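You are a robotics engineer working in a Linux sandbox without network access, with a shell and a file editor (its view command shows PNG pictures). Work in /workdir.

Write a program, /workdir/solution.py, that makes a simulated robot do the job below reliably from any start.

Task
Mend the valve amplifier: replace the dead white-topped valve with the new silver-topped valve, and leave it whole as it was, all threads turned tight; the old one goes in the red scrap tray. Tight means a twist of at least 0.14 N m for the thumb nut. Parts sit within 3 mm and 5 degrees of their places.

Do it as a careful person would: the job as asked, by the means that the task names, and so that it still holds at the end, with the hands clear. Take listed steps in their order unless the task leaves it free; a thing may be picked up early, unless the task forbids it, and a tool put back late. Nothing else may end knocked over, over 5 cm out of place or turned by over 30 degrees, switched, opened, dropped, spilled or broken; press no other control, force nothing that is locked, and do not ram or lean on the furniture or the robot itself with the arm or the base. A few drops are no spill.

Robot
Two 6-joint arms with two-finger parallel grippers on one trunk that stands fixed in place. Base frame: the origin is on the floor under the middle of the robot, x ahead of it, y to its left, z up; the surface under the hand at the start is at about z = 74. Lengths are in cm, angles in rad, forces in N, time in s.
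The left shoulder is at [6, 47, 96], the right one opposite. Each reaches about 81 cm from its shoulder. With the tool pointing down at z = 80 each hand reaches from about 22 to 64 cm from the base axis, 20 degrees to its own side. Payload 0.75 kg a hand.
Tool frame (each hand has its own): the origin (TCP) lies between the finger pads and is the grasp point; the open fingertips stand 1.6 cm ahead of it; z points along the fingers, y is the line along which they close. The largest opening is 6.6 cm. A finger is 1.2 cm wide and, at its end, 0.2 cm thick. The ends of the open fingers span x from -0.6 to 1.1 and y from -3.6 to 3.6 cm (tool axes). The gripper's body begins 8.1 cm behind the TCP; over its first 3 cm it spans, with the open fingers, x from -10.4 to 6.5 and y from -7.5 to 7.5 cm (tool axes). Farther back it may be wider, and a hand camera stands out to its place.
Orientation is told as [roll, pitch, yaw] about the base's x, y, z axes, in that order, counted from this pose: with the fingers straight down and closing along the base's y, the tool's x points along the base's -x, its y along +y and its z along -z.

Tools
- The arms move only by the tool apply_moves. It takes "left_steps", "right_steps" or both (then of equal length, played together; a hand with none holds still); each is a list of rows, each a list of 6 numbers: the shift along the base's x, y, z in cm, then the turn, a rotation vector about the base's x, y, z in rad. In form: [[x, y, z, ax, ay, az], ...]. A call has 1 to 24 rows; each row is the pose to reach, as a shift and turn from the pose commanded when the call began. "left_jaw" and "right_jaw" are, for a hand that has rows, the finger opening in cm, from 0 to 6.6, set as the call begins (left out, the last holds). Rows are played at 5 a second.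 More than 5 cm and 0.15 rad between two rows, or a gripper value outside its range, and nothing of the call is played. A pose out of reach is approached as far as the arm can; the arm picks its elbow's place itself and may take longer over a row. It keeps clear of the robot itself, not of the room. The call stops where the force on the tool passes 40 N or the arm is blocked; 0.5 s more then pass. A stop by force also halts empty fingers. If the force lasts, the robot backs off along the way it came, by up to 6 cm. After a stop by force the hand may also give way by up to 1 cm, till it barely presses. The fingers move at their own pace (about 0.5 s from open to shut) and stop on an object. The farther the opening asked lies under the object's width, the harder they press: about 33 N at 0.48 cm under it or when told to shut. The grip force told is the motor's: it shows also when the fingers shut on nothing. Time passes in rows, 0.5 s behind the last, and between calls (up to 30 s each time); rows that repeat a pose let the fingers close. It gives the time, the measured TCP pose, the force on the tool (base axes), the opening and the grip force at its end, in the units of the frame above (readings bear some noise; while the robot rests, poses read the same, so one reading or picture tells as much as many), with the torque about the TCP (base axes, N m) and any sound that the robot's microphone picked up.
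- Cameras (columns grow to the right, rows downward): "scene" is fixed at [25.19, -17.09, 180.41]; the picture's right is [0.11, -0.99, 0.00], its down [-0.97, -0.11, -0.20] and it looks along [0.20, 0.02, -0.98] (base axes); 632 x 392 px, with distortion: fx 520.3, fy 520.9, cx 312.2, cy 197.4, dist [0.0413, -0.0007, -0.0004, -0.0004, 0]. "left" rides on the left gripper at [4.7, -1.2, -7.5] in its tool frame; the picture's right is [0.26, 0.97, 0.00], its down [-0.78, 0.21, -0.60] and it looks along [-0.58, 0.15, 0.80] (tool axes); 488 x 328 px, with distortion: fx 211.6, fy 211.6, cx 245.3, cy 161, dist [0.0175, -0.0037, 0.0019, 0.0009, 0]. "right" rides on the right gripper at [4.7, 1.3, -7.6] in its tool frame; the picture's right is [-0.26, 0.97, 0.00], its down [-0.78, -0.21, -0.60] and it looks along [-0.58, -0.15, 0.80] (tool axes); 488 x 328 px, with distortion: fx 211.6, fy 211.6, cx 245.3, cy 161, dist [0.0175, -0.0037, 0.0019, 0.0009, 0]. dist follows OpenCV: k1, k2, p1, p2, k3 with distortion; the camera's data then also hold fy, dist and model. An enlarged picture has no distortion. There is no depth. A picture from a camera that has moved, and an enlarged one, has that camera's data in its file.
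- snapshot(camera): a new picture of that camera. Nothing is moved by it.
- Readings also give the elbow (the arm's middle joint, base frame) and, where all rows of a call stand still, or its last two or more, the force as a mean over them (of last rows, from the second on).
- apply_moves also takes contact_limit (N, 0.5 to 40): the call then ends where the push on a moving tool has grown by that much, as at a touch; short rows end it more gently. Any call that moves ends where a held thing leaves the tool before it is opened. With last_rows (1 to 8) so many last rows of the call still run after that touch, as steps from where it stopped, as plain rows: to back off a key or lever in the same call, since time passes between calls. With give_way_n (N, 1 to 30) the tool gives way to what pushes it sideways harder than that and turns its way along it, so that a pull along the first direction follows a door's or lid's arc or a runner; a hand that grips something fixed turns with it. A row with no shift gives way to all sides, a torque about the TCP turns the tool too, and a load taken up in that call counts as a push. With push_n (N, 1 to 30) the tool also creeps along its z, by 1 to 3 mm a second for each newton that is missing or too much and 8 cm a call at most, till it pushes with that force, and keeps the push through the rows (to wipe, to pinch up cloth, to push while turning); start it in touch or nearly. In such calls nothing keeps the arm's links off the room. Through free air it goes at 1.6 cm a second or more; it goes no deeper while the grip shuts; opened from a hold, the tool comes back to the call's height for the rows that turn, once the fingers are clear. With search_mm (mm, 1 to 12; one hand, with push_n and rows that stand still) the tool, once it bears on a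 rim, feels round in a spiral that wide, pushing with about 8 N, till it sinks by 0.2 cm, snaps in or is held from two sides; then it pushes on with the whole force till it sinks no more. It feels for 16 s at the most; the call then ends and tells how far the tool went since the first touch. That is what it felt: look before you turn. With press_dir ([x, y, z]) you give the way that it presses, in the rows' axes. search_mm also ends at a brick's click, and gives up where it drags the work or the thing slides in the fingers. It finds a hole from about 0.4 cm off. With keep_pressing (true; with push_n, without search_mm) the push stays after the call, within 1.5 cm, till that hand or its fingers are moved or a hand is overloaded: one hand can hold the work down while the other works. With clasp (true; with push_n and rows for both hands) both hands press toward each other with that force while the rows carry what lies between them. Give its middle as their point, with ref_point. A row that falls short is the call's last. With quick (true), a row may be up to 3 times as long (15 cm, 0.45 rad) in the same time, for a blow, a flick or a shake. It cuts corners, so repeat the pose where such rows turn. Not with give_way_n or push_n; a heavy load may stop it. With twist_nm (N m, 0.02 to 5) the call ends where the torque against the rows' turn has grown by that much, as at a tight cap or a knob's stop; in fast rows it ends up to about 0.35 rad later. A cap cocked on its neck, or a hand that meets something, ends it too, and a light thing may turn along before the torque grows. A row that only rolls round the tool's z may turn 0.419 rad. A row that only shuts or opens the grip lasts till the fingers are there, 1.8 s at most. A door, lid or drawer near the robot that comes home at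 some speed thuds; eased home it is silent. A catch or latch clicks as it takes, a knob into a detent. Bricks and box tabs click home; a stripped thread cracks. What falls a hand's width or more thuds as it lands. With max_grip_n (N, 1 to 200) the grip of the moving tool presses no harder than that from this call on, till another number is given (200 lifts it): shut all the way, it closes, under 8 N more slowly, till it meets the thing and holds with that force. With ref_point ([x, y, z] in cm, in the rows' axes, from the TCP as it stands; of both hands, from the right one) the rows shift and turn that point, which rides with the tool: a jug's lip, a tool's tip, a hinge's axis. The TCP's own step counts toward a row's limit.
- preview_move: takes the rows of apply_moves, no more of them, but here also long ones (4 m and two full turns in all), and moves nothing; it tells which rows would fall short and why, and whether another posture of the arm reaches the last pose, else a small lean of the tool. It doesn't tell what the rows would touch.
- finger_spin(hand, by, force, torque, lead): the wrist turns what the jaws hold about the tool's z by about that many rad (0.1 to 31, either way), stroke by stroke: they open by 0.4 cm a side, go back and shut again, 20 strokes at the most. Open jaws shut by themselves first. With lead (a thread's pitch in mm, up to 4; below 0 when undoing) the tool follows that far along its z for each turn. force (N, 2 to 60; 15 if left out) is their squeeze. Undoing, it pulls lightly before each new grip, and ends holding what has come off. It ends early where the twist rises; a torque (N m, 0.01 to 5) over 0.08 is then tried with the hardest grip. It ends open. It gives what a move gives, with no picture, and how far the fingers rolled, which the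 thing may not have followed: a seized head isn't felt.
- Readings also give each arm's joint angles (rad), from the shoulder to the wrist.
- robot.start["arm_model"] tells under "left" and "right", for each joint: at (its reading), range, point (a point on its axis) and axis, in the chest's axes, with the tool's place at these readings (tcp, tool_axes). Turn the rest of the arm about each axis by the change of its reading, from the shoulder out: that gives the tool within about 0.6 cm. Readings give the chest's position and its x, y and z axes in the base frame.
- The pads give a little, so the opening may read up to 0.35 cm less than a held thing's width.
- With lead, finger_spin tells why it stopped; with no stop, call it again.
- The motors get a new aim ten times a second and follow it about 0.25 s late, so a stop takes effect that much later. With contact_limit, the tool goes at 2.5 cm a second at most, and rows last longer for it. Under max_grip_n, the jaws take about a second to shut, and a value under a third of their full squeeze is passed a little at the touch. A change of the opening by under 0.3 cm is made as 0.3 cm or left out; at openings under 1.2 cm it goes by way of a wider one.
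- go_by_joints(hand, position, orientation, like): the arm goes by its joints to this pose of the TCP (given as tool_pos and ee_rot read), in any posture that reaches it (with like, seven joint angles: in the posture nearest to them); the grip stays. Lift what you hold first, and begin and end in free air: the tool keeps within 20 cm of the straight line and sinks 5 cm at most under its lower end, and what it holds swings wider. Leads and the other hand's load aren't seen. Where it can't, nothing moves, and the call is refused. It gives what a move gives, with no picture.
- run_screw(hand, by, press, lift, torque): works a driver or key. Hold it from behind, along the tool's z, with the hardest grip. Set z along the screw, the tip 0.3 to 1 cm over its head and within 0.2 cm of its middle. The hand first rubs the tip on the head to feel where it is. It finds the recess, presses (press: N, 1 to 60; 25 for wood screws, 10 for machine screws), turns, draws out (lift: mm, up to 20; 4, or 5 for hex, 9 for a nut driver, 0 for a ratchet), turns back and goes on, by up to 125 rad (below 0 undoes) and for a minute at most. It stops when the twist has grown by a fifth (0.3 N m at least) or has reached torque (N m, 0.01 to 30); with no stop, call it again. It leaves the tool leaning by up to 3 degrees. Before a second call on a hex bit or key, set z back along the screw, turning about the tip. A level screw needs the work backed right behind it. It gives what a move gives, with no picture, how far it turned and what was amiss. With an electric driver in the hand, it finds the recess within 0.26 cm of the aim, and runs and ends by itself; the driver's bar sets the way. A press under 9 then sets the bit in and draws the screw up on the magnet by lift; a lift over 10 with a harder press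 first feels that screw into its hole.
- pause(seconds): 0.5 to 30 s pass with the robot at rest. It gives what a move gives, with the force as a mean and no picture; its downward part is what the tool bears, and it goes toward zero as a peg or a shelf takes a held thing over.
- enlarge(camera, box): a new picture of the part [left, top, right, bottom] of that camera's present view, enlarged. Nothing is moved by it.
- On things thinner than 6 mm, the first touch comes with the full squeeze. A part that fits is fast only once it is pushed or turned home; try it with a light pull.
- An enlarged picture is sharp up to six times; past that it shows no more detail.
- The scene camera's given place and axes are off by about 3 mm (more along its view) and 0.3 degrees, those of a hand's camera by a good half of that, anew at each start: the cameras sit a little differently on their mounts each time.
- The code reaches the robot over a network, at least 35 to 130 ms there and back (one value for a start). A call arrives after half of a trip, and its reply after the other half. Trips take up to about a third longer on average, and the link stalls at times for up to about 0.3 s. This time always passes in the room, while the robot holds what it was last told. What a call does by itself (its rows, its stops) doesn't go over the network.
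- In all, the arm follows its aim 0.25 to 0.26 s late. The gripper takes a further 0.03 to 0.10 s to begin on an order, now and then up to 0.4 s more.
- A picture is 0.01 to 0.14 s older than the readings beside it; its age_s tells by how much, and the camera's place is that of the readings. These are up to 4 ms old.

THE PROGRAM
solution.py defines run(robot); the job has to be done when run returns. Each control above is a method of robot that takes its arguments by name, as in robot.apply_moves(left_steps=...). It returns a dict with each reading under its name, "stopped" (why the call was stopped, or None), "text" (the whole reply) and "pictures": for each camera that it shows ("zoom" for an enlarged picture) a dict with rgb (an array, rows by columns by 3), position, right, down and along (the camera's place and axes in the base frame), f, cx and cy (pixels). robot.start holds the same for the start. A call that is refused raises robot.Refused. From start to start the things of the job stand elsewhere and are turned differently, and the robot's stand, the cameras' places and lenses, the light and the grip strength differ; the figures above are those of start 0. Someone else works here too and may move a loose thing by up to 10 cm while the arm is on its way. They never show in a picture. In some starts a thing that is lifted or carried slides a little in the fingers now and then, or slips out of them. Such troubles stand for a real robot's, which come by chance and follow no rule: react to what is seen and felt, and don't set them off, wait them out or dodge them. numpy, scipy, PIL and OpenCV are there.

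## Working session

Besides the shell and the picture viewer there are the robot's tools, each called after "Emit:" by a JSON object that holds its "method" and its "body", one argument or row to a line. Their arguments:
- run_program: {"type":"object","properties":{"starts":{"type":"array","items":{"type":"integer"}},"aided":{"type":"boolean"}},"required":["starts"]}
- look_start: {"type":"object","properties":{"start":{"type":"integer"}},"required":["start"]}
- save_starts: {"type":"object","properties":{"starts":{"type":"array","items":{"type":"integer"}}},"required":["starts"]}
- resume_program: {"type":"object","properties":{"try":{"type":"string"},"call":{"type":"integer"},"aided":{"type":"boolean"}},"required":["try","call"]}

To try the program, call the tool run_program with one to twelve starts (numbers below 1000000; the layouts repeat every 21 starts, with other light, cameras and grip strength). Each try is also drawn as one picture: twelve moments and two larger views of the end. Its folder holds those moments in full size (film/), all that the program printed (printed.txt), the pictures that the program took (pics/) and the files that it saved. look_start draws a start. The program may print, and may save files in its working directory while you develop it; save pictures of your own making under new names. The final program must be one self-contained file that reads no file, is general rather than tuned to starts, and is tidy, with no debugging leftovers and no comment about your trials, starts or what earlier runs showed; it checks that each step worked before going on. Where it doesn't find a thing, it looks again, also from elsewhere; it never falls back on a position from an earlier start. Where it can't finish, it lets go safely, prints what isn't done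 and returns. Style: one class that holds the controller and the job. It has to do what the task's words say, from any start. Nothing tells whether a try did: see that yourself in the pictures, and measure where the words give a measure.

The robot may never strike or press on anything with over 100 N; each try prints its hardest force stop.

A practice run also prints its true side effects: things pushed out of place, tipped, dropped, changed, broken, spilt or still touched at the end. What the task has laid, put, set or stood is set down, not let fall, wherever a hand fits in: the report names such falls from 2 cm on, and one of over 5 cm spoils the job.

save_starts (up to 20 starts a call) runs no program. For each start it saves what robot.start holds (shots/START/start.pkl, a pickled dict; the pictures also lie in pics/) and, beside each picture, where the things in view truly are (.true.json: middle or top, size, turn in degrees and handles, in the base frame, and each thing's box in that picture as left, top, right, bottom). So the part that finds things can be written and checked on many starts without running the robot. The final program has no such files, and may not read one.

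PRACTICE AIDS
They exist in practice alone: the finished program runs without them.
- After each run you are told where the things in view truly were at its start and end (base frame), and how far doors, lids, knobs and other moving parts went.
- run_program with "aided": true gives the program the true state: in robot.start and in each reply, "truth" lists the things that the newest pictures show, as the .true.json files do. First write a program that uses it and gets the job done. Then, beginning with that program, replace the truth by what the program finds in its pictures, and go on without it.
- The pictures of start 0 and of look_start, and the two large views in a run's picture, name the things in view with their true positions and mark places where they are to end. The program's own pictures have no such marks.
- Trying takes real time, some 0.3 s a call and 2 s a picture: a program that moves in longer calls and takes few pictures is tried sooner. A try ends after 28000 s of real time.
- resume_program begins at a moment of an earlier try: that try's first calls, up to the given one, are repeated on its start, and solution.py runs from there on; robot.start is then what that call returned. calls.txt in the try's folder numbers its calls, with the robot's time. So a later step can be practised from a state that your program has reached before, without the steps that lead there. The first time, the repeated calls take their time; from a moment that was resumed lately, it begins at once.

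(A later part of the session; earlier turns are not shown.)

```bash
cd /workdir && cat src/d_vision.py src/e_control.py
```

```text
# ------------------------------------------------------------------------------------------------ vision
# A view is an undistorted picture with its focal length f, its centre c, its colour cast and the camera's
# pose T. Screens are pairs of a shape and its pose that may hide what is looked for.

def camera_pose(picture):
    axes = np.c_[picture['right'], picture['down'], picture['along']]
    return pose(picture['position'], Rotation.from_matrix(axes).as_matrix())


def make_view(picture, T, cast):
    return Record(image=cv2.GaussianBlur(picture['rgb'].astype(np.float32), (0, 0), .7), f=picture['f'],
                  c=np.array([picture['cx'], picture['cy']]), T=T, cast=cast, maps={})


def project(view, points):
    return points[..., :2] / np.maximum(points[..., 2:], .5) * view.f + view.c


def in_sight(view, points, screens, margin=3):
    """Which points lie within the picture and behind no screen."""
    ahead = moved(inv(view.T), points)
    pixels = project(view, ahead)
    inside = (pixels > margin) & (pixels < np.array(view.image.shape[1::-1]) - 1 - margin)
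    seen = (ahead[:, 2] > 1) & inside.all(1)
    for body, T in screens:
        seen[seen] = ~hidden(body, moved(inv(T), points[seen]), moved(inv(T), view.T[:3, 3]), .02)
    return seen


def outline(body, T, view, screens=(), margin=3):
    """The edge samples of a shape that a view should show, with their pixels, normals and weights."""
    M = inv(view.T) @ T
    eye, E = inv(M)[:3, 3], body.edges
    point, tangent, first, second, radius = E[:, :3], E[:, 3:6], E[:, 6:9], E[:, 9:12], E[:, 12:13]
    sight, middle = unit(point - eye), unit(first + second)
    a, b, along = (first * sight).sum(1), (second * sight).sum(1), (tangent * sight).sum(1)
    side = ~first.any(1)
    rim, fold = side | (a * b < 0), (a < -.08) & (b < -.08) & (E[:, 13] > 0)
    out = unit(np.cross(tangent, sight))
    out *= np.where(side | ((out * middle).sum(1) > 0), 1, -1)[:, None]
    sine = np.clip(radius / norm(np.cross(point - eye, tangent), axis=1, keepdims=True), -.9, .9)
    out = out * np.sqrt(1 - sine ** 2) - sine * unit(sight - tangent * along[:, None])
    point = point + radius * np.where(rim[:, None], out, middle)
    keep = np.flatnonzero((rim | fold) & (np.abs(along) < .97))
    keep = keep[in_sight(view, moved(T, point[keep]), screens, margin)]
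    keep = keep[~hidden(body, point[keep], eye, -.03, E[keep, 15])]
    ahead = moved(M, point[keep])
    pixels = project(view, ahead)
    run = (project(view, ahead + .01 * tangent[keep] @ M[:3, :3].T) - pixels) / .01
    return Record(points=point[keep], pixels=pixels, normals=unit(run) @ [[0, 1], [-1, 0]],
                  weights=np.minimum(1, (norm(run, axis=1) * E[keep, 14] / 3) ** 2))


def crossings(view, edge, reach):
    """Where the three clearest edges cross each sample's normal, and how clear they are."""
    steps = np.arange(-reach - 2, reach + 3.)
    across = edge.normals[:, None, None] * steps[:, None]
    along = (edge.normals @ [[0, 1], [-1, 0]])[:, None, None] * np.array([-2, 0, 2])[:, None, None]
    pixels = (edge.pixels[:, None, None] + across + along).astype(np.float32).reshape(len(across), -1, 2)
    profile = cv2.remap(view.image, pixels, None, cv2.INTER_LINEAR, borderMode=cv2.BORDER_REPLICATE)
    profile = profile.reshape(len(across), 3, -1, 3).mean(1)
    slope = norm(profile[:, 2:] - profile[:, :-2], axis=2)
    a, b, c = slope[:, :-2], slope[:, 1:-1], slope[:, 2:]
    power = np.where((b >= a) & (b > c), b / (10 + .06 * norm(profile[:, 2:-2], axis=2)), 0)
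    place = steps[2:-2] + np.clip(.5 * (a - c) / np.minimum(a - 2 * b + c, -1e-6), -.5, .5)
    best = np.argsort(-power, axis=1)[:, :3]
    power = np.take_along_axis(power, best, 1)
    return np.take_along_axis(place, best, 1), np.where(power > .35, power ** 2 / (1 + power ** 2), 0)


def fit(body, guess, cov, views, screens=(), about=np.zeros(3), reaches=(6, 3), start=None):
    """Pull a shape onto the edges of some views. The score is the share of its outline that is found."""
    T, prior = guess if start is None else start, np.linalg.inv(cov)
    for reach in reaches:
        rows = []
        for view in views:
            edge, M = outline(body, T, view, screens), inv(view.T) @ T
            if len(edge.points):
                ahead = moved(M, edge.points)
                pull = np.c_[edge.normals, -(edge.normals * ahead[:, :2]).sum(1) / ahead[:, 2]]
                pull = pull * (view.f / ahead[:, 2:]) @ M[:3, :3]
                rows.append((np.c_[pull, np.cross(edge.points - about, pull)], edge.weights[:, None],
                             *crossings(view, edge, reach)))
        if not rows:
            return Record(T=T, cov=cov, score=0, support=0, surprise=0)
        J, weights, place, power = map(np.vstack, zip(*rows))
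        strayed, step = offset(T, guess, about), np.zeros(6)
        for blur in np.geomspace(reach * .6, max(.6, reach * .15), 8):
            match = power * np.exp(-.5 * ((place - (J @ step)[:, None]) / blur) ** 2)
            match *= weights / (match.sum(1, keepdims=True) + .08) / (4 * max(blur, 1) ** 2)
            information = J.T @ (J * match.sum(1, keepdims=True)) + prior
            step = np.linalg.solve(information, J.T @ (match * place).sum(1) - prior @ strayed)
        T = nudged(T, step, about)
    found = (weights * power * np.exp(-.5 * ((place - (J @ step)[:, None]) / 1.2) ** 2)).max(1).sum()
    strayed = offset(T, guess, about)
    return Record(T=T, cov=np.linalg.inv(information), score=found / (weights.sum() + 2), support=weights.sum(),
                  surprise=np.sqrt(strayed @ prior @ strayed))


def edge_maps(view, blur):
    """For twelve directions, how much nearer each pixel is to such an edge than its surroundings are."""
    if blur not in view.maps:
        image = cv2.GaussianBlur(view.image, (0, 0), .8)
        gx, gy = cv2.Sobel(image, cv2.CV_32F, 1, 0) / 4, cv2.Sobel(image, cv2.CV_32F, 0, 1) / 4
        xx, xy, yy = (gx * gx).sum(2), (gx * gy).sum(2), (gy * gy).sum(2)
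        power = (xx + yy) / (8 + .05 * norm(image, axis=2)) ** 2
        angle, maps = .5 * np.arctan2(2 * xy, xx - yy), []
        for k in range(12):
            near = (power / (1 + power) * np.cos(angle - k * np.pi / 12) ** 24).astype(np.float32)
            near = cv2.GaussianBlur(cv2.dilate(near, np.ones((blur | 1, blur | 1), np.uint8)), (0, 0), blur * .6)
            maps.append(np.pad(near - .7 * cv2.GaussianBlur(near, (0, 0), blur * 2.5), 1))
        view.maps[blur] = np.array(maps)
    return view.maps[blur]


def rate(view, edge, T, steps, about, blur):
    """How well an outline, nudged by each of many steps, lies on the view's edges."""
    pick = np.linspace(0, len(edge.points) - 1, min(200, len(edge.points))).astype(int)
    M, (height, width) = inv(view.T) @ T, view.image.shape[:2]
    turns = (M[:3, :3] @ Rotation.from_rotvec(steps[:, 3:]).as_matrix()).transpose(0, 2, 1)
    pixels = project(view, (edge.points[pick] - about) @ turns + moved(M, about + steps[:, :3])[:, None]) + 1.5
    angle = np.arctan2(edge.normals[pick, 1], edge.normals[pick, 0]) + (steps[:, 3:] @ M[2, :3])[:, None]
    values = edge_maps(view, blur)[np.round(angle * 12 / np.pi).astype(int) % 12,
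                                   np.clip(pixels[..., 1], 0, height + 1).astype(int),
                                   np.clip(pixels[..., 0], 0, width + 1).astype(int)]
    return values @ edge.weights[pick] / (edge.weights[pick].sum() + 2)


def match(body, guess, cov, view, screens=(), about=np.zeros(3), tries=1200):
    """Like fit, but from the best of many poses drawn round the guess, so as not to stick on a wrong edge."""
    edge, starts = outline(body, guess, view, screens, margin=-30), [guess]
    if len(edge.points) >= 12:
        spread, random = np.linalg.cholesky(cov).T, np.random.default_rng(0)
        draws = random.normal(size=(tries, 6)) * 1.3
        for blur, stride in zip((7, 7, 4, 4, 2, 2), .35 * .7 ** np.arange(6)):
            merit = rate(view, edge, guess, draws @ spread, about, blur) - .004 * (draws ** 2).sum(1)
            best = draws[np.argsort(-merit)[:50]]
            jitter = random.normal(size=(300, 6)) * random.uniform(.2, 1, (300, 1)) * stride
            draws = np.vstack([best, np.repeat(best, 6, axis=0) + jitter])
        starts += [nudged(guess, draw @ spread, about) for draw in best[[0, 10, 40]]]
    fits = [fit(body, guess, cov * 4, [view], screens, about, (5, 3), start) for start in starts]
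    return max(fits, key=lambda found: found.score - .005 * found.surprise ** 2)


def chroma(rgb):
    """The logarithms of red and blue over green."""
    logs = np.log(rgb + 10.)
    return logs[..., ::2] - logs[..., 1:2]


def colour_cast(rgb):
    """The chroma of a picture that shows mostly the grey table and the black fingers."""
    pixels = rgb.reshape(-1, 3)
    return np.median(chroma(pixels[pixels.sum(1) > pixels.sum(1).mean()]), axis=0)


def colours(view, points):
    pixels = np.round(project(view, moved(inv(view.T), points))).astype(int)
    return view.image[pixels[:, 1], pixels[:, 0]]


def tint(view, points, colour):
    """How much of a colour, or of darkness, a view shows at some points: up to 1, below 0 if far too much."""
    rgb = colours(view, points)
    if colour is None:
        return np.clip(1.6 - 2 * rgb.sum(1) / np.percentile(view.image[::4, ::4].sum(2), 70), 0, 1)
    colour = np.array(colour) / np.dot(colour, colour)
    along, across = ((chroma(rgb) - view.cast) @ np.c_[colour, colour @ [[0, 1], [-1, 0]]]).T
    return np.clip(along, 0, 1) * np.exp(-(across / (.35 * np.maximum(along, .6))) ** 2) - 2 * np.clip(along - 2.3, 0, 1)


def doubt(T, shifts, turns):
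    """A covariance for a part at T, in its own axes, from spreads along and about the outer axes."""
    axes = np.kron(np.eye(2), T[:3, :3])
    return axes.T @ np.diag(np.r_[shifts, turns] ** 2) @ axes


def settled(T, sort):
    """The nearest pose in which a thing rests on the table."""
    R = T[:3, :3] @ sort.rest[:3, :3].T
    flat = turned(np.arctan2(R[1, 0] - R[0, 1], R[0, 0] + R[1, 1])) @ sort.rest
    return shifted(flat, (moved(T, sort.middle) - moved(flat, sort.middle)) * [1, 1, 0])


def patches(sort, view, screens, centre, radius):
    """Where, within a square on the table, a view shows a thing's colour; the clearest first."""
    step = max(.3, sort.size / 4)
    grid = square(radius, step) + [centre[0], centre[1], sort.level]
    seen, heat = in_sight(view, grid, screens), np.zeros(len(grid), np.float32)
    heat[seen] = tint(view, grid[seen], sort.colour)
    heat = cv2.GaussianBlur(heat.reshape(round(len(grid) ** .5), -1), (0, 0), .6 * sort.size / step)
    peaks = np.flatnonzero((heat == cv2.dilate(heat, np.ones((9, 9), np.uint8))) & (heat > .2))
    return grid[peaks[np.argsort(-heat.flat[peaks])]]


def recognise(sort, view, screens, patch, slack=1):
    """The best fit of a thing that rests on the table at a patch; slack widens its height and tilt."""
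    offsets, rated = square(max(1.2 * sort.size, .6 * sort.span), .15 * sort.size), []
    blur = int(np.clip(.2 * sort.size * view.f / norm(view.T[:3, 3] - patch), 2, 7))
    for yaw in np.arange(0, 2 * np.pi / sort.folds, np.pi / 18) if sort.folds else [0]:
        T = pose(patch * [1, 1, 0]) @ turned(yaw) @ sort.rest
        edge = outline(sort.shape, T, view, screens)
        if len(edge.points) >= 12:
            merit = rate(view, edge, T, np.c_[offsets @ T[:3, :3], 0 * offsets], np.zeros(3), blur)
            rated.append((merit.max(), shifted(T, offsets[merit.argmax()])))
    spreads = [.2 * sort.size, .2 * sort.size, .2 * slack], [.006 * slack, .006 * slack, .08 if sort.folds else .001]
    fits = [match(sort.shape, T, doubt(T, *spreads), view, screens, sort.middle, tries=600)
            for _, T in sorted(rated, key=lambda item: -item[0])[:4]]
    return max(fits, key=lambda found: found.score, default=Record(score=0, support=0))


# ------------------------------------------------------------------------------------------------- robot
# A Kalman filter holds, for each arm, its joints' zero errors, their bending under weight, its shoulder's
# place and what is left over in the present posture, and last the amplifier's place and heading.

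TABLE, NEAR_X, FAR_X = 74 * EZ, 24, 63
ARM_DOUBT = np.array([.012, .025, .03, .03, .04, .03, 0, .015, .015, .02, .03, 0, .4, .4, .3])
POSTURE_DOUBT = np.array([.003, .004, .005, .008, .008, .01])
COMPLIANCE = np.array([0, 3e-5, 3e-5, 0, 0, 0])
ROLL, HOVER, NUT_GRIP = np.eye(6)[5], .6, grip_pose(NUT.hold, 0)
STROKE, THREAD, LEAD, TIGHT = 2.88, 38., .0127, .14


class Trouble(Exception):
    """A step did not go as it should."""


class Mender:
    def __init__(self, robot):
        self.robot, self.now = robot, robot.start
        self.state = np.zeros(46)
        self.cov = np.diag(np.r_[ARM_DOUBT, POSTURE_DOUBT, ARM_DOUBT, POSTURE_DOUBT, np.zeros(4)] ** 2)
        self.right, self.left = self.new_hand('right', 1), self.new_hand('left', -1)
        self.hands = self.right, self.left
        self.things, self.dead = {}, None
        self.add('cage', CAGE, pose(DECK_Z * EZ))
        self.add('retainer', RETAINER, pose(RETAINER_Z * EZ))
        for name, side in ('right', -1), ('left', 1):
            self.add(name + ' nut', NUT, pose([0, side * NUT_Y, NUT_Z]))
            self.add(name + ' cap', CAP, pose([0, side * CAP_Y, CAP_Z]))
            self.add(name + ' valve', VALVE, pose([0, side * VALVE_Y, SOCKET_Z]))
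        for name, sort in ('block', BLOCK), ('tray', TRAY), ('new valve', VALVE):
            self.add(name, sort)

    def add(self, name, sort, seat=None):
        """A thing has a pose T, which is None while it is held or missing; then last tells where it was.

        Of a nut, screwed tells by what angle it is on its thread.
        """
        self.things[name] = Record(name=name, sort=sort, seat=seat, T=seat, fitted=seat is not None, last=None,
                                   screwed=THREAD)

    def new_hand(self, name, side):
        picture = self.now['pictures'][name]
        read = pose(self.now[name + '_tool_pos'],
                    Rotation.from_euler('xyz', self.now[name + '_ee_rot']).as_matrix() @ DOWN)
        return Record(name=name, side=side, slot=0 if side > 0 else 21,
                      shoulder=SHOULDER * [1, side, 1] + self.now['chest position'],
                      mount=inv(read) @ camera_pose(picture), f=picture['f'], cast=colour_cast(picture['rgb']),
                      c=np.array([picture['cx'], picture['cy']]), size=np.array(picture['rgb'].shape[1::-1]),
                      command=None, way=np.zeros(6), adrift=True, held=None, taken=None, grip=None)

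    # ------------------------------------------------------------------------------- where the hands are

    def joints(self, hand):
        return np.delete(self.now[hand.name + '_joint angles'], 2)

    def width(self, hand):
        return self.now[hand.name + '_grip_width']

    def bench(self, state=None):
        """The bench frame in the robot's base frame."""
        state = self.state if state is None else state
        return pose(TABLE + state[42:45]) @ turned(state[45])

    def errors(self, hand, q, state):
        """An arm's shoulder in the bench frame, and how far its joints truly are from their readings q."""
        own = state[hand.slot:hand.slot + 21]
        return (inv(self.bench(state)) @ pose(hand.shoulder + own[12:15]),
                own[:6] + own[6:12] * burden(q, hand.side) + own[15:])

    def where(self, hand, q=None, state=None):
        """The tool's true pose in the bench frame."""
        q = self.joints(hand) if q is None else q
        shoulder, bend = self.errors(hand, q, self.state if state is None else state)
        return shoulder @ forward(q + bend, hand.side)[0]

    def solve(self, hand, goal):
        """The joint readings with which the tool is truly at goal."""
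        q = self.joints(hand)
        for _ in range(3):
            shoulder, bend = self.errors(hand, q, self.state)
            q = inverse(inv(shoulder) @ goal, hand.side, LOWEST[2] + .02 + bend[2]) - bend
        return q

    def forget_posture(self, hand, turn):
        """Let the errors that belong to one posture fade, after the joints have turned so far."""
        keep, fresh, span = np.ones(46), np.zeros(46), slice(hand.slot + 15, hand.slot + 21)
        keep[span], fresh[span] = np.exp(-turn / .5), POSTURE_DOUBT ** 2
        self.state = self.state * keep
        self.cov = self.cov * np.outer(keep, keep) + np.diag(fresh * (1 - keep ** 2))

    # -------------------------------------------------------------------------------------------- moving

    def act(self, control, **arguments):
        before = [self.joints(hand) for hand in self.hands]
        self.now = getattr(self.robot, control)(**arguments)
        for hand, q in zip(self.hands, before):
            self.forget_posture(hand, norm(self.joints(hand) - q))

    def eased(self, hand):
        """The command with which an arm stays as it is; aimed past its friction, it would creep on."""
        if not (hand.adrift or hand.way.any()):
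            return hand.command
        q, hand.way = self.joints(hand), np.zeros(6)
        return q + lag(q, hand.side, 0)

    def anchor(self, hand):
        """Command the pose that a hand is in, so that later rows count from a known command."""
        command = self.eased(hand)
        T = forward(command, hand.side)[0]
        self.act('go_by_joints', hand=hand.name, position=list(T[:3, 3] + hand.shoulder),
                 orientation=list(Rotation.from_matrix(T[:3, :3] @ DOWN).as_euler('xyz')),
                 like=list(np.insert(command, 2, 0)))
        hand.command, hand.adrift = command, False

    def play(self, hand, commands, jaw=None):
        """Send joint commands as rows, split where they are too long."""
        rows, last = [], hand.command
        for command in commands:
            step = gap(forward(command, hand.side)[0], forward(last, hand.side)[0])
            rolls_only = np.allclose(command[:5], last[:5])
            parts = abs(command[5] - last[5]) / .4 if rolls_only else max(norm(step[:3]) / 4.5, norm(step[3:]) / .135)
            rows += list(np.linspace(last, command, int(parts) + 2)[1:])
            last = command
        options = {} if jaw is None else {hand.name + '_jaw': jaw}
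        for first in range(0, len(rows), 24):
            batch, origin = rows[first:first + 24], forward(hand.command, hand.side)[0]
            options[hand.name + '_steps'] = [list(gap(forward(row, hand.side)[0], origin)) for row in batch]
            self.act('apply_moves', **options)
            hand.command = batch[-1]
            if self.now['stopped'] or 'out of reach' in self.now['text']:
                hand.command, hand.way, hand.adrift = self.joints(hand), np.zeros(6), True
                if self.now['stopped'] or np.abs(hand.command - batch[-1]).max() > .1:
                    raise Trouble(f'the {hand.name} arm was stopped ({self.now["stopped"] or "out of reach"})')

    def follow(self, hand, path, jaw=None):
        """Take the joints along a path of readings, allowing for weight and friction."""
        commands, last = [], self.joints(hand)
        for q in path:
            moving = np.abs(q - last) > .0012
            hand.way, last = np.where(moving, np.sign(q - last), hand.way), np.where(moving, q, last)
            commands.append(q + lag(q, hand.side, hand.way))
        self.play(hand, commands, jaw)

    def inch(self, hand, change, rows=2):
        """Turn some joints a little, while friction keeps the others exactly where they are."""
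        q, moving = self.joints(hand), np.abs(change) > .0008
        way = np.where(moving, np.sign(change), hand.way)
        command = hand.command + lag(q, hand.side, way) - lag(q, hand.side, hand.way)
        hand.way = way
        self.play(hand, np.linspace(command, command + change * moving, rows + 1)[1:])

    def straight(self, hand, start, goal, pace):
        step = gap(goal, start)
        count = int(max(norm(step[:3]) / pace, norm(step[3:]) / min(.11, .06 * pace))) + 1
        return [self.solve(hand, shifted(start, step * (k + 1) / count)) for k in range(count)]

    def glide(self, hand, goal, pace=1.):
        """Move in a straight line, by pace cm a row."""
        path = self.straight(hand, self.where(hand), goal, pace)
        if not (within_range(path, .07) and np.abs(np.diff([self.joints(hand)] + path, axis=0)).max() < 1):
            raise Trouble(f'the {hand.name} arm cannot go straight there')
        self.follow(hand, path)

    def rise(self, hand, height, pace=1.5):
        self.glide(hand, shifted(self.where(hand), height * EZ), pace)

    def set_jaw(self, hand, opening):
        self.play(hand, [self.eased(hand)] * 2, jaw=opening)

    def roll(self, hand, angle):
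        """Turn the last joint by an angle."""
        self.play(hand, [hand.command + ROLL * angle])

    # ------------------------------------------------------------------------------------------ planning

    def scene(self, without=None):
        """The shape of all that is known to stand on the bench."""
        return shape(CHASSIS + [piece for thing in self.things.values() if thing.T is not None and thing is not without
                                for piece in placed(thing.sort.shape.pieces, thing.T)])

    def other_hand(self, hand):
        other = self.left if hand is self.right else self.right
        body = [solid(*corners)[0] for corners in HAND_BOXES]
        return placed(finger_solids(self.width(other)) + body, self.where(other))

    def clearance(self, points, T, scene):
        """The room to spare round some points of a hand at T."""
        spots, room = moved(T, points[:, :3]), points[:, 3]
        return min((distance(scene, spots) - room).min(), (spots[:, 2] - room).min() + .3)

    def travel(self, hand, goal, jaw=None):
        """Go to a pose by the joints, over whatever stands in between."""
        if hand.adrift:
            self.anchor(hand)
        jaw = None if hand.held else jaw
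        here, points = self.where(hand), hand_points(max(self.width(hand), jaw or 0))
        scene = shape(self.scene().pieces + self.other_hand(hand))
        if hand.held:
            load = hand.held.sort.points
            points = np.vstack([points, np.c_[moved(hand.grip, load[:, :3]), load[:, 3]]])
        for level in range(0, 36, 2):
            up, over = (shifted(T, max(0, level - T[2, 3]) * EZ) for T in (here, goal))
            lift = self.straight(hand, here, up, 2.5) if level > here[2, 3] else []
            drop = self.straight(hand, over, goal, 2) if level > goal[2, 3] else []
            first, last = (lift or [self.joints(hand)])[-1], self.solve(hand, over)
            count = int(max(norm(over[:3, 3] - up[:3, 3]) / 3, np.abs(last - first).max() / .12)) + 2
            swing = list(np.linspace(first, last, count))
            if within_range(lift + swing + drop, .07) and all(
                    self.clearance(points, self.where(hand, q), scene) > 1.4 for q in swing):
                return self.follow(hand, lift + swing[not lift:] + swing[-1:] * bool(drop) + drop, jaw=jaw)
        raise Trouble(f'the {hand.name} arm has no free way')

    def effort(self, hand, T, opening, scene, lift=0., askew=.02):
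        """How awkward it is to work at T and to go straight up from there; infinite if it cannot be done."""
        path = [self.solve(hand, shifted(T, height * EZ)) for height in (0, lift, lift + 4)]
        if not within_range(path) or np.abs(path[2] - path[0]).max() > 1:
            return np.inf
        poses, points = [self.where(hand, q) for q in path], hand_points(opening)
        leaning = max(norm(gap(P, T)[3:]) for P in poses[:2])
        room = -1 if leaning > askew else min(self.clearance(points, P, scene) for P in poses)
        beyond = max(0, moved(self.bench() @ T, HAND_BODY)[:, 0].max() - FAR_X)
        cramped = max(0, .8 - room) + 4 * max(0, path[0][2] - 2.3) + .1 * abs(path[0][5])
        return np.inf if room < 0 else 20 * leaning + cramped + .3 * beyond

    def plan(self, thing, grips, goals, hands):
        """The easiest hand, grip and goal for a thing, of grips and goals given with their own costs."""
        sort, scene, best = thing.sort, self.scene(without=thing), Record(cost=np.inf)

        def effort(hand, T, grip):
            return self.effort(hand, T @ grip, sort.opening, scene, sort.guided * (T[2, 3] > 2), sort.askew)

        takes = [(0, hand, inv(hand.grip)) for hand in self.hands if hand.held is thing] or [
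            (cost + effort(hand, thing.T, grip) + 3 * (hand is self.left), hand, grip)
            for hand in hands for cost, grip in grips]
        for so_far, hand, grip in sorted(takes, key=lambda take: take[0]):
            for cost, goal in goals:
                if so_far + cost < best.cost - .1:
                    cost += so_far + effort(hand, goal, grip)
                    if cost < best.cost:
                        best = Record(cost=cost, hand=hand, grip=grip, goal=goal)
        return best

    def parking(self, thing, spot, yaws=None):
        """Free places on the table for a thing, each with a cost for lying off a spot or its mirror image."""
        sort, scene, places = thing.sort, self.scene(without=thing), []
        yaws = headings(1 if sort.folds else 8) if yaws is None else yaws
        for step, side, yaw in product(sorted(square(8, 4), key=norm), (1, -1), yaws):
            T = pose(([*spot, 0] + step) * [1, side, 1]) @ turned(yaw) @ sort.rest
            points = moved(T, sort.points[:, :3])
            if distance(scene, points).min() > 3 and moved(self.bench(), points)[:, 0].min() > NEAR_X:
                places.append((.3 * norm(step) + (side < 0), T))
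        return places

    def in_front(self, x, y, z, yaw=0., lean=0.):
        """A pose of the tool given in the robot's base frame, leaning the way that its camera looks."""
        return inv(self.bench()) @ pose([x, y, z]) @ grip_pose(0, yaw, -lean)

    def stand_by(self, hand):
        self.travel(hand, self.in_front(27, -40 * hand.side, 104, .3 * hand.side), jaw=6.6)
```

```bash
cd /workdir && cat src/f_sensing.py src/g_handling.py
```

```text
    # -------------------------------------------------------------------------------------------- seeing

    def look(self, hand, focus=None, radius=None):
        """A view from a hand's camera: all of it, or enlarged to a ball round a point."""
        T, corners = self.where(hand) @ hand.mount, np.r_[0, 0, hand.size]
        if focus is not None:
            ahead = moved(inv(T), focus)
            half = np.clip(radius * hand.f / max(ahead[2], 1) / hand.size[1], 1 / 12, 1 / 2) * hand.size
            middle = np.clip(project(hand, ahead), half, hand.size - half)
            corners = np.r_[middle - half, middle + half]
        reply = self.robot.enlarge(camera=hand.name, box=[round(corner) for corner in corners])
        return make_view(reply['pictures']['zoom'], T, hand.cast)

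    def screens(self, hand, held=True):
        """What of the robot, and of its load, may hide things from a hand's camera."""
        T = self.where(hand)
        screens = [(shape(finger_solids(self.width(hand))), T), (shape(self.other_hand(hand)), pose())]
        return screens + [(hand.held.sort.shape, T @ hand.grip)] if held and hand.held else screens

    def calibrate(self, hand):
        """Find where the camera sits on the hand, from the fingers in its picture."""
        T = self.where(hand)
        view = self.look(hand, moved(T, EZ), 3.5)
        cov = np.diag([.17, .17, .17, .002, .002, .002]) ** 2
        found = match(finger_edges(self.width(hand)), T, cov, view, about=hand.mount[:3, 3])
        if found.score > .5:
            hand.mount = inv(found.T) @ view.T
        return found

    def locate(self, hand, views, slack=1.):
        """Learn where a hand is from how the amplifier and the block show in its views."""
        believed, origin = self.where(hand), np.zeros(3)

        def apparent(state):
            return offset(believed @ inv(self.where(hand, state=state)), pose(), origin)

        self.cov[42:, 42:] += np.diag([.01, .01, 0, .0007]) ** 2
        H = np.array([apparent(self.state + 1e-4 * change) / 1e-4 for change in np.eye(46)]).T
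        S = H @ self.cov @ H.T + np.diag([.03, .03, .03, .001, .001, .001]) ** 2
        pieces, screens = list(CHASSIS), self.screens(hand)
        for thing in self.things.values():
            if thing.T is not None and (thing.fitted or thing.sort is BLOCK):
                pieces += placed(thing.sort.shape.pieces, thing.T)
            elif thing.T is not None:
                screens.append((thing.sort.shape, thing.T))
        body = shape(pieces)
        found = match(body, pose(), S * slack ** 2, views[0], screens)
        if len(views) > 1:
            found = fit(body, pose(), 4 * S * slack ** 2, views, screens, start=found.T)
        found.good = found.score > .4 + 4 / max(found.support, 1)
        if found.good:
            gain = self.cov @ H.T @ np.linalg.inv(S)
            after = np.linalg.inv(np.linalg.inv(found.cov) + np.linalg.inv(S) * (1 - .25 / slack ** 2))
            self.cov = self.cov - gain @ (S - after) @ gain.T
            for _ in range(3):
                remaining = self.where(hand) @ inv(believed) @ found.T
                self.state = self.state + gain @ offset(remaining, pose(), origin)
        for view in views:
            view.T = self.where(hand) @ hand.mount
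        return found

    def inspect(self, hand, views):
        """Measure how the held part sits in the fingers: about as it was taken, unless it has clearly slid."""
        sort, T, fingers = hand.held.sort, self.where(hand), self.screens(hand, held=False)
        pad, fits = moved(inv(hand.taken), PAD), []
        for shifts, pitch in ([.12, .025, .08], .015), ([.5, .025, .9], .12):
            cov = doubt(hand.taken, shifts, [.005, pitch, .005])
            found = match(sort.shape, T @ hand.taken, cov, views[-1], fingers, pad, tries=600)
            fits.append(fit(sort.shape, T @ hand.taken, 4 * cov, views, fingers, pad, (3, 3), found.T))
        slid = fits[1].score > fits[0].score + .07
        found = fits[int(slid)]
        found.good = found.score > .35
        if found.good:
            hand.grip = inv(T) @ found.T
            hand.taken = hand.grip if slid else hand.taken
        return found

    def sight(self, hand, focus=None, radius=3., slack=1.):
        """Look, all round and closely at a point, and learn where the hand and what it holds are."""
        views = [self.look(hand)] + ([] if focus is None else [self.look(hand, focus, radius)])
        self.locate(hand, views, slack)
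        if hand.held:
            self.inspect(hand, views)
        return views

    def spot(self, hand, thing, view, spread=.35, height=.04):
        """Measure a thing that should be near its known place. One that rests on something keeps its height."""
        sort, screens = thing.sort, self.screens(hand) + [(self.scene(without=thing), pose())]
        cov = doubt(thing.T, [spread, spread, height], [height / 10, height / 10, spread / 6 if sort.folds else .001])
        found = match(sort.shape, thing.T, cov, view, screens, sort.middle, tries=600)
        found.good = found.score > .85 * sort.clear
        if found.good and not thing.fitted:
            step = np.r_[moved(found.T, sort.middle) - moved(thing.T, sort.middle), gap(found.T, thing.T)[3:]]
            axes = np.kron(np.eye(2), thing.T[:3, :3].T)
            thing.T = nudged(thing.T, axes @ (step * [1, 1, 0, 0, 0, 1]), sort.middle) if height < .1 else found.T
        return found

    def seek(self, hand, thing, view, centre, radius):
        """Look closely at the patches of a thing's colour that a view shows within a square, and within reach."""
        sort, screens = thing.sort, self.screens(hand) + [(self.scene(without=thing), pose())]
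        spots, best = patches(sort, view, screens, centre, radius), sort.clear
        ahead = moved(self.bench(), spots)[:, 0]
        for patch in spots[(ahead > NEAR_X - 3) & (ahead < FAR_X + 3)][:3]:
            close = self.look(hand, patch, 1.7 * sort.span + 1)
            found = recognise(sort, close, screens, patch)
            if found.score > best and found.support > 30:
                T = settled(found.T, sort)
                face = moved(T @ inv(sort.rest), square(.5 * sort.size, .1 * sort.size) + sort.level * EZ)
                if tint(close, face[in_sight(close, face, screens)], sort.colour).sum() > .2 * len(face):
                    thing.T, best = T, found.score
            if best > sort.clear + .15:
                break
        return thing.T is not None

    def seek_seated(self, hand, thing):
        """See whether a thing that was lost over a seat has dropped back onto it."""
        sort, block = thing.sort, self.things['block']
        seats = [thing.seat] + [block.T @ pose(BLOCK_Z * EZ)] * (sort is VALVE) if block.T is not None else [thing.seat]
        for seat in seats:
            if seat is not None and thing.last is not None and norm(thing.last[:2] - seat[:2, 3]) < 4:
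                thing.T = shifted(seat, .4 * sort.entry * EZ)
                found = self.spot(hand, thing, self.look(hand, moved(seat, sort.middle), sort.span + 2), .15, .5)
                if found.score > sort.clear and found.support > 25:
                    thing.T, thing.fitted = shifted(seat, (found.T - seat)[2, 3] * EZ), seat is thing.seat
                    return True
                thing.T = None
        return False

    def lookouts(self, hand):
        """Poses from which a hand's camera sees the table in front of the robot."""
        return [self.in_front(x, -y * hand.side, 108, 0, lean)
                for x, y, lean in ((33, 14, .12), (33, 14, -.15), (35, 36, -.15), (35, 36, .15))]

    def find_amplifier(self, hand):
        for k in range(len(self.lookouts(hand))):
            self.travel(hand, self.lookouts(hand)[k], jaw=6.6)
            view, screens = self.look(hand), self.screens(hand)
            bench = self.bench()
            for patch in patches(AMPLIFIER, view, screens, view.T[:2, 3] + [20, 0], 36)[:3]:
                found, kept = recognise(AMPLIFIER, view, screens, patch, slack=7), (self.state.copy(), self.cov.copy())
                if found.score > .4 and found.support > 50:
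                    T = bench @ found.T
                    self.state[42:] = T[0, 3], T[1, 3], 0, np.arctan2(T[1, 0], T[0, 0])
                    self.cov[42:, 42:] = np.diag([3, 3, .5, .1]) ** 2
                    if self.locate(hand, [self.look(hand)]).score > .62:
                        return
                    self.state, self.cov = kept
        raise Trouble('the amplifier was not found')

    def recall(self, thing):
        """Look for a thing if it is missing, with the hand on the side where it was."""
        if thing.T is None and not any(hand.held is thing for hand in self.hands):
            leftward = thing.sort is TRAY if thing.last is None else moved(self.bench(), thing.last)[1] > 5
            self.find(self.use(self.left if leftward else self.right), thing)

    def find(self, hand, thing):
        """Look for a thing: round where it was last, then from one lookout after another."""
        middle = moved(inv(self.bench()), [42, -20 * hand.side, 74])
        places = [(lookout, middle, 30) for lookout in self.lookouts(hand)]
        if thing.last is not None:
            x, y, _ = moved(self.bench(), thing.last)
            above = [self.in_front(np.clip(x, 30, 50), y, 98, yaw) for yaw in (0, 2, -2)]
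            places = [(T, thing.last, 16) for T in above if within_range(self.solve(hand, T))] + places
        for lookout, centre, radius in [(None, middle if thing.last is None else thing.last, 30)] + places:
            with suppress(Trouble):
                if lookout is not None:
                    self.travel(hand, lookout, jaw=6.6)
                view = self.sight(hand)[0]
                if self.seek_seated(hand, thing) or self.seek(hand, thing, view, centre, radius):
                    return
        raise Trouble(f'the {thing.name} was not found')

    # ------------------------------------------------------------------------------------------ handling

    def trim(self, hand, goal, point=PAD, turning=False, above=0., within=.003):
        """Bring a point of the tool to its place at goal, or to where the shoulder alone will lower it there.

        The wrist makes small corrections; for a large one, or one in height, the arm comes down anew.
        """
        weights, bias, free = np.diag([1, 1, 1, 0, 0, 20 * turning]), 0, [1, 3, 4, 5]
        for tries_left in range(6, -1, -1):
            T, change = self.where(hand), np.zeros(6)
            J = np.kron(np.eye(2), self.bench()[:3, :3].T) @ jacobian(self.joints(hand), hand.side, point)
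            miss = np.r_[moved(goal, point) - moved(T, point), gap(goal, T)[3:]]
            change[free] = np.linalg.lstsq(weights @ J[:, free], weights @ miss, rcond=.002)[0]
            leaning = norm(gap(self.where(hand, self.solve(hand, goal)), shifted(T, J @ change))[3:5])
            change[1], low = 0, miss[2] + above
            coarse = abs(low) > .3 or np.abs(change[3:5]).max() > .03 or leaning > .04
            if not tries_left or not coarse and np.abs(change).max() < within:
                break
            if coarse and tries_left > 2:
                bias = np.clip(bias + .6 * low, -.6, .6)
                aim = shifted(goal, (above + bias) * EZ)
                aim = shifted(aim, (moved(goal, point) - moved(self.where(hand, self.solve(hand, goal)), point)))
                self.glide(hand, shifted(aim, 1.2 * EZ))
                self.glide(hand, aim, .5)
            else:
                self.inch(hand, np.clip(change, -.03, .03), rows=1)
        if norm(miss[:3] + above * EZ) > .7 + above / 2:
            raise Trouble(f'the {hand.name} hand does not get to its place')

    def lower(self, hand, depth, point):
        """Lower a point of the tool by the shoulder alone."""
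        change = np.eye(6)[1] * -depth / jacobian(self.joints(hand), hand.side, point)[2, 1]
        self.inch(hand, change, rows=int(abs(depth) / .3) + 1)

    def press(self, hand, goal, force):
        """Aim at a pose and as far beyond it, downward, as gives a force there."""
        q = self.solve(hand, goal)
        torques = -force * jacobian(q, hand.side, PAD)[2]
        hand.way = np.where(COMPLIANCE > 0, np.sign(torques), hand.way)
        command = q + lag(q, hand.side, hand.way) + COMPLIANCE * torques
        self.play(hand, np.linspace(hand.command, command, 5)[1:])

    def headroom(self, thing, T):
        """How far above a grip the fingertips are well clear of the thing."""
        top = (moved(thing.T, thing.sort.points[:, :3])[:, 2] + thing.sort.points[:, 3]).max()
        return top - moved(T, 1.68 * EZ)[2] + 1.8

    def approach(self, hand, thing, grip, spread=.4, height=.04):
        """Put the open fingers round a thing, after a look at it from just above."""
        sort, room = thing.sort, self.headroom(thing, thing.T @ grip)
        self.travel(hand, shifted(thing.T @ grip, room * EZ), jaw=sort.opening)
        views = self.sight(hand, moved(thing.T, sort.middle), sort.span + 1.5)
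        if not self.spot(hand, thing, views[1], .1 if thing.fitted else spread, height).good and not thing.fitted:
            self.lose(thing, thing.T)
        self.glide(hand, shifted(thing.T @ grip, (room - 1) * EZ))
        self.glide(hand, thing.T @ grip, .8)
        self.trim(hand, thing.T @ grip, moved(inv(grip), NUT.middle) if sort is NUT else PAD)

    def lose(self, thing, T):
        thing.T, thing.last, thing.fitted = None, moved(T, thing.sort.middle), False
        raise Trouble(f'the {thing.name} is not where it was')

    def confirm(self, hand, thing):
        """See that a thing on the table has not been moved."""
        if not self.spot(hand, thing, self.sight(hand)[0], .5).good:
            self.lose(thing, thing.T)

    def check_grip(self, hand, thing):
        if abs(self.width(hand) - thing.sort.width) > .4:
            self.lose(thing, thing.T)

    def grasp(self, hand, thing, grip):
        """Shut the fingers on a thing; they centre it and square it to their faces."""
        self.set_jaw(hand, 0)
        self.check_grip(hand, thing)
        astray = offset(inv(self.where(hand)) @ thing.T @ grip, pose(), PAD)
        hand.taken = hand.grip = nudged(pose(), astray * [1, 0, 1, 0, 1, 0], PAD) @ inv(grip)
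        hand.held, thing.T = thing, None

    def choose(self, thing, grips, goals, hands=None):
        plan = self.plan(thing, grips, goals, hands or self.hands)
        if plan.cost == np.inf:
            raise Trouble(f'there is no good grip for the {thing.name}')
        return plan

    def fetch(self, thing, grips, goals, hands=None):
        """Have a thing in a hand, lifted clear, in a grip that suits one of some goals."""
        self.recall(thing)
        plan = self.choose(thing, grips, goals, hands)
        hand = self.use(plan.hand)
        if not hand.held:
            self.approach(hand, thing, plan.grip)
            self.grasp(hand, thing, plan.grip)
            self.rise(hand, thing.sort.entry + .5, .4)
            self.rise(hand, (thing.sort.guided - thing.sort.entry) * thing.fitted + 1.5)
            thing.fitted = False
        return hand, plan.goal

    def use(self, hand):
        """Get the other hand out of this one's way."""
        other = self.left if hand is self.right else self.right
        if -other.side * moved(self.bench(), self.where(other)[:3, 3])[1] < 36:
            self.stand_by(other)
        return hand

    def release(self, hand, T):
        """Let go of the held thing, which now stands at T, and draw back to where the camera sees it."""
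        thing = hand.held
        self.set_jaw(hand, thing.sort.opening)
        hand.held, thing.T = None, T
        self.rise(hand, self.headroom(thing, self.where(hand)))
        views = self.sight(hand, moved(T, thing.sort.middle), thing.sort.span + 1.5)
        if not self.spot(hand, thing, views[1], .1 if thing.fitted else .3).good:
            self.lose(thing, T)

    def set_down(self, hand, goal):
        self.travel(hand, shifted(goal @ inv(hand.grip), 2.5 * EZ))
        self.sight(hand)
        self.glide(hand, shifted(goal @ inv(hand.grip), .6 * EZ))
        self.glide(hand, goal @ inv(hand.grip), .3)
        self.release(hand, goal)

    def height_over(self, hand, seat):
        """How high the held part is over its seat. The arm bends when it presses, so this is not kept."""
        kept, mouth = (self.state, self.cov.copy()), hand.held.sort.mouth
        self.sight(hand, slack=2.5)
        height = moved(self.where(hand) @ hand.grip, mouth)[2] - moved(seat, mouth)[2]
        self.state, self.cov = kept
        return height

    def engage(self, hand, seat, feel=False):
        """Start the held part onto the pins or into the hole of its seat, trying round about if it sticks.

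        With feel it is twisted till its pins drop in. Gives the seat, turned as the part then is.
        """
        sort = hand.held.sort
        focus, keyed = moved(seat, sort.mouth + sort.entry * EZ), sort.folds == 2

        def over(height):
            return shifted(seat, height * EZ) @ inv(hand.grip)

        self.travel(hand, over(sort.guided + 2.4))
        self.sight(hand, focus, sort.span + 2)
        self.glide(hand, over(sort.guided + 1.4))
        for aside in np.vstack([np.zeros((3, 3)), .13 * circle(6)[[0, 3, 1, 4, 2, 5]], .25 * circle(6)]):
            self.glide(hand, over(sort.entry + 1.4))
            self.glide(hand, over(sort.entry + HOVER), .4)
            self.sight(hand, focus, sort.span + 2)
            point = moved(hand.grip, sort.mouth)
            self.trim(hand, shifted(over(sort.entry), aside), point, keyed, above=HOVER)
            self.lower(hand, moved(self.where(hand), point)[2] - focus[2] + 1, point)
            if feel:
                self.twist_in(hand, point)
            if self.height_over(hand, seat) < sort.entry - .28:
                return seat @ turned(0 if keyed else gap(self.where(hand) @ hand.grip, seat)[5])
        raise Trouble(f'the {hand.held.name} does not go onto its seat')

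    def twist_in(self, hand, point):
        """Turn a valve that bears on its pins, by one pin's spacing at the most, till it sinks."""
        start, way = moved(self.where(hand), point)[2], -np.sign(hand.command[5])
        for _ in range(9):
            if moved(self.where(hand), point)[2] < min(start - .25, SOCKET_Z - .2):
                return self.lower(hand, .5, point)
            self.roll(hand, .1 * way)

    def push_home(self, hand, seat, force):
        """Press the engaged part down onto its seat, and see that it is there."""
        for share in (.3, .7, 1):
            self.press(hand, seat @ inv(hand.grip), share * force)
        height = self.height_over(hand, seat)
        self.press(hand, shifted(seat, height * EZ) @ inv(hand.grip), 0)
        if height > .45:
            raise Trouble(f'the {hand.held.name} does not go home')
```

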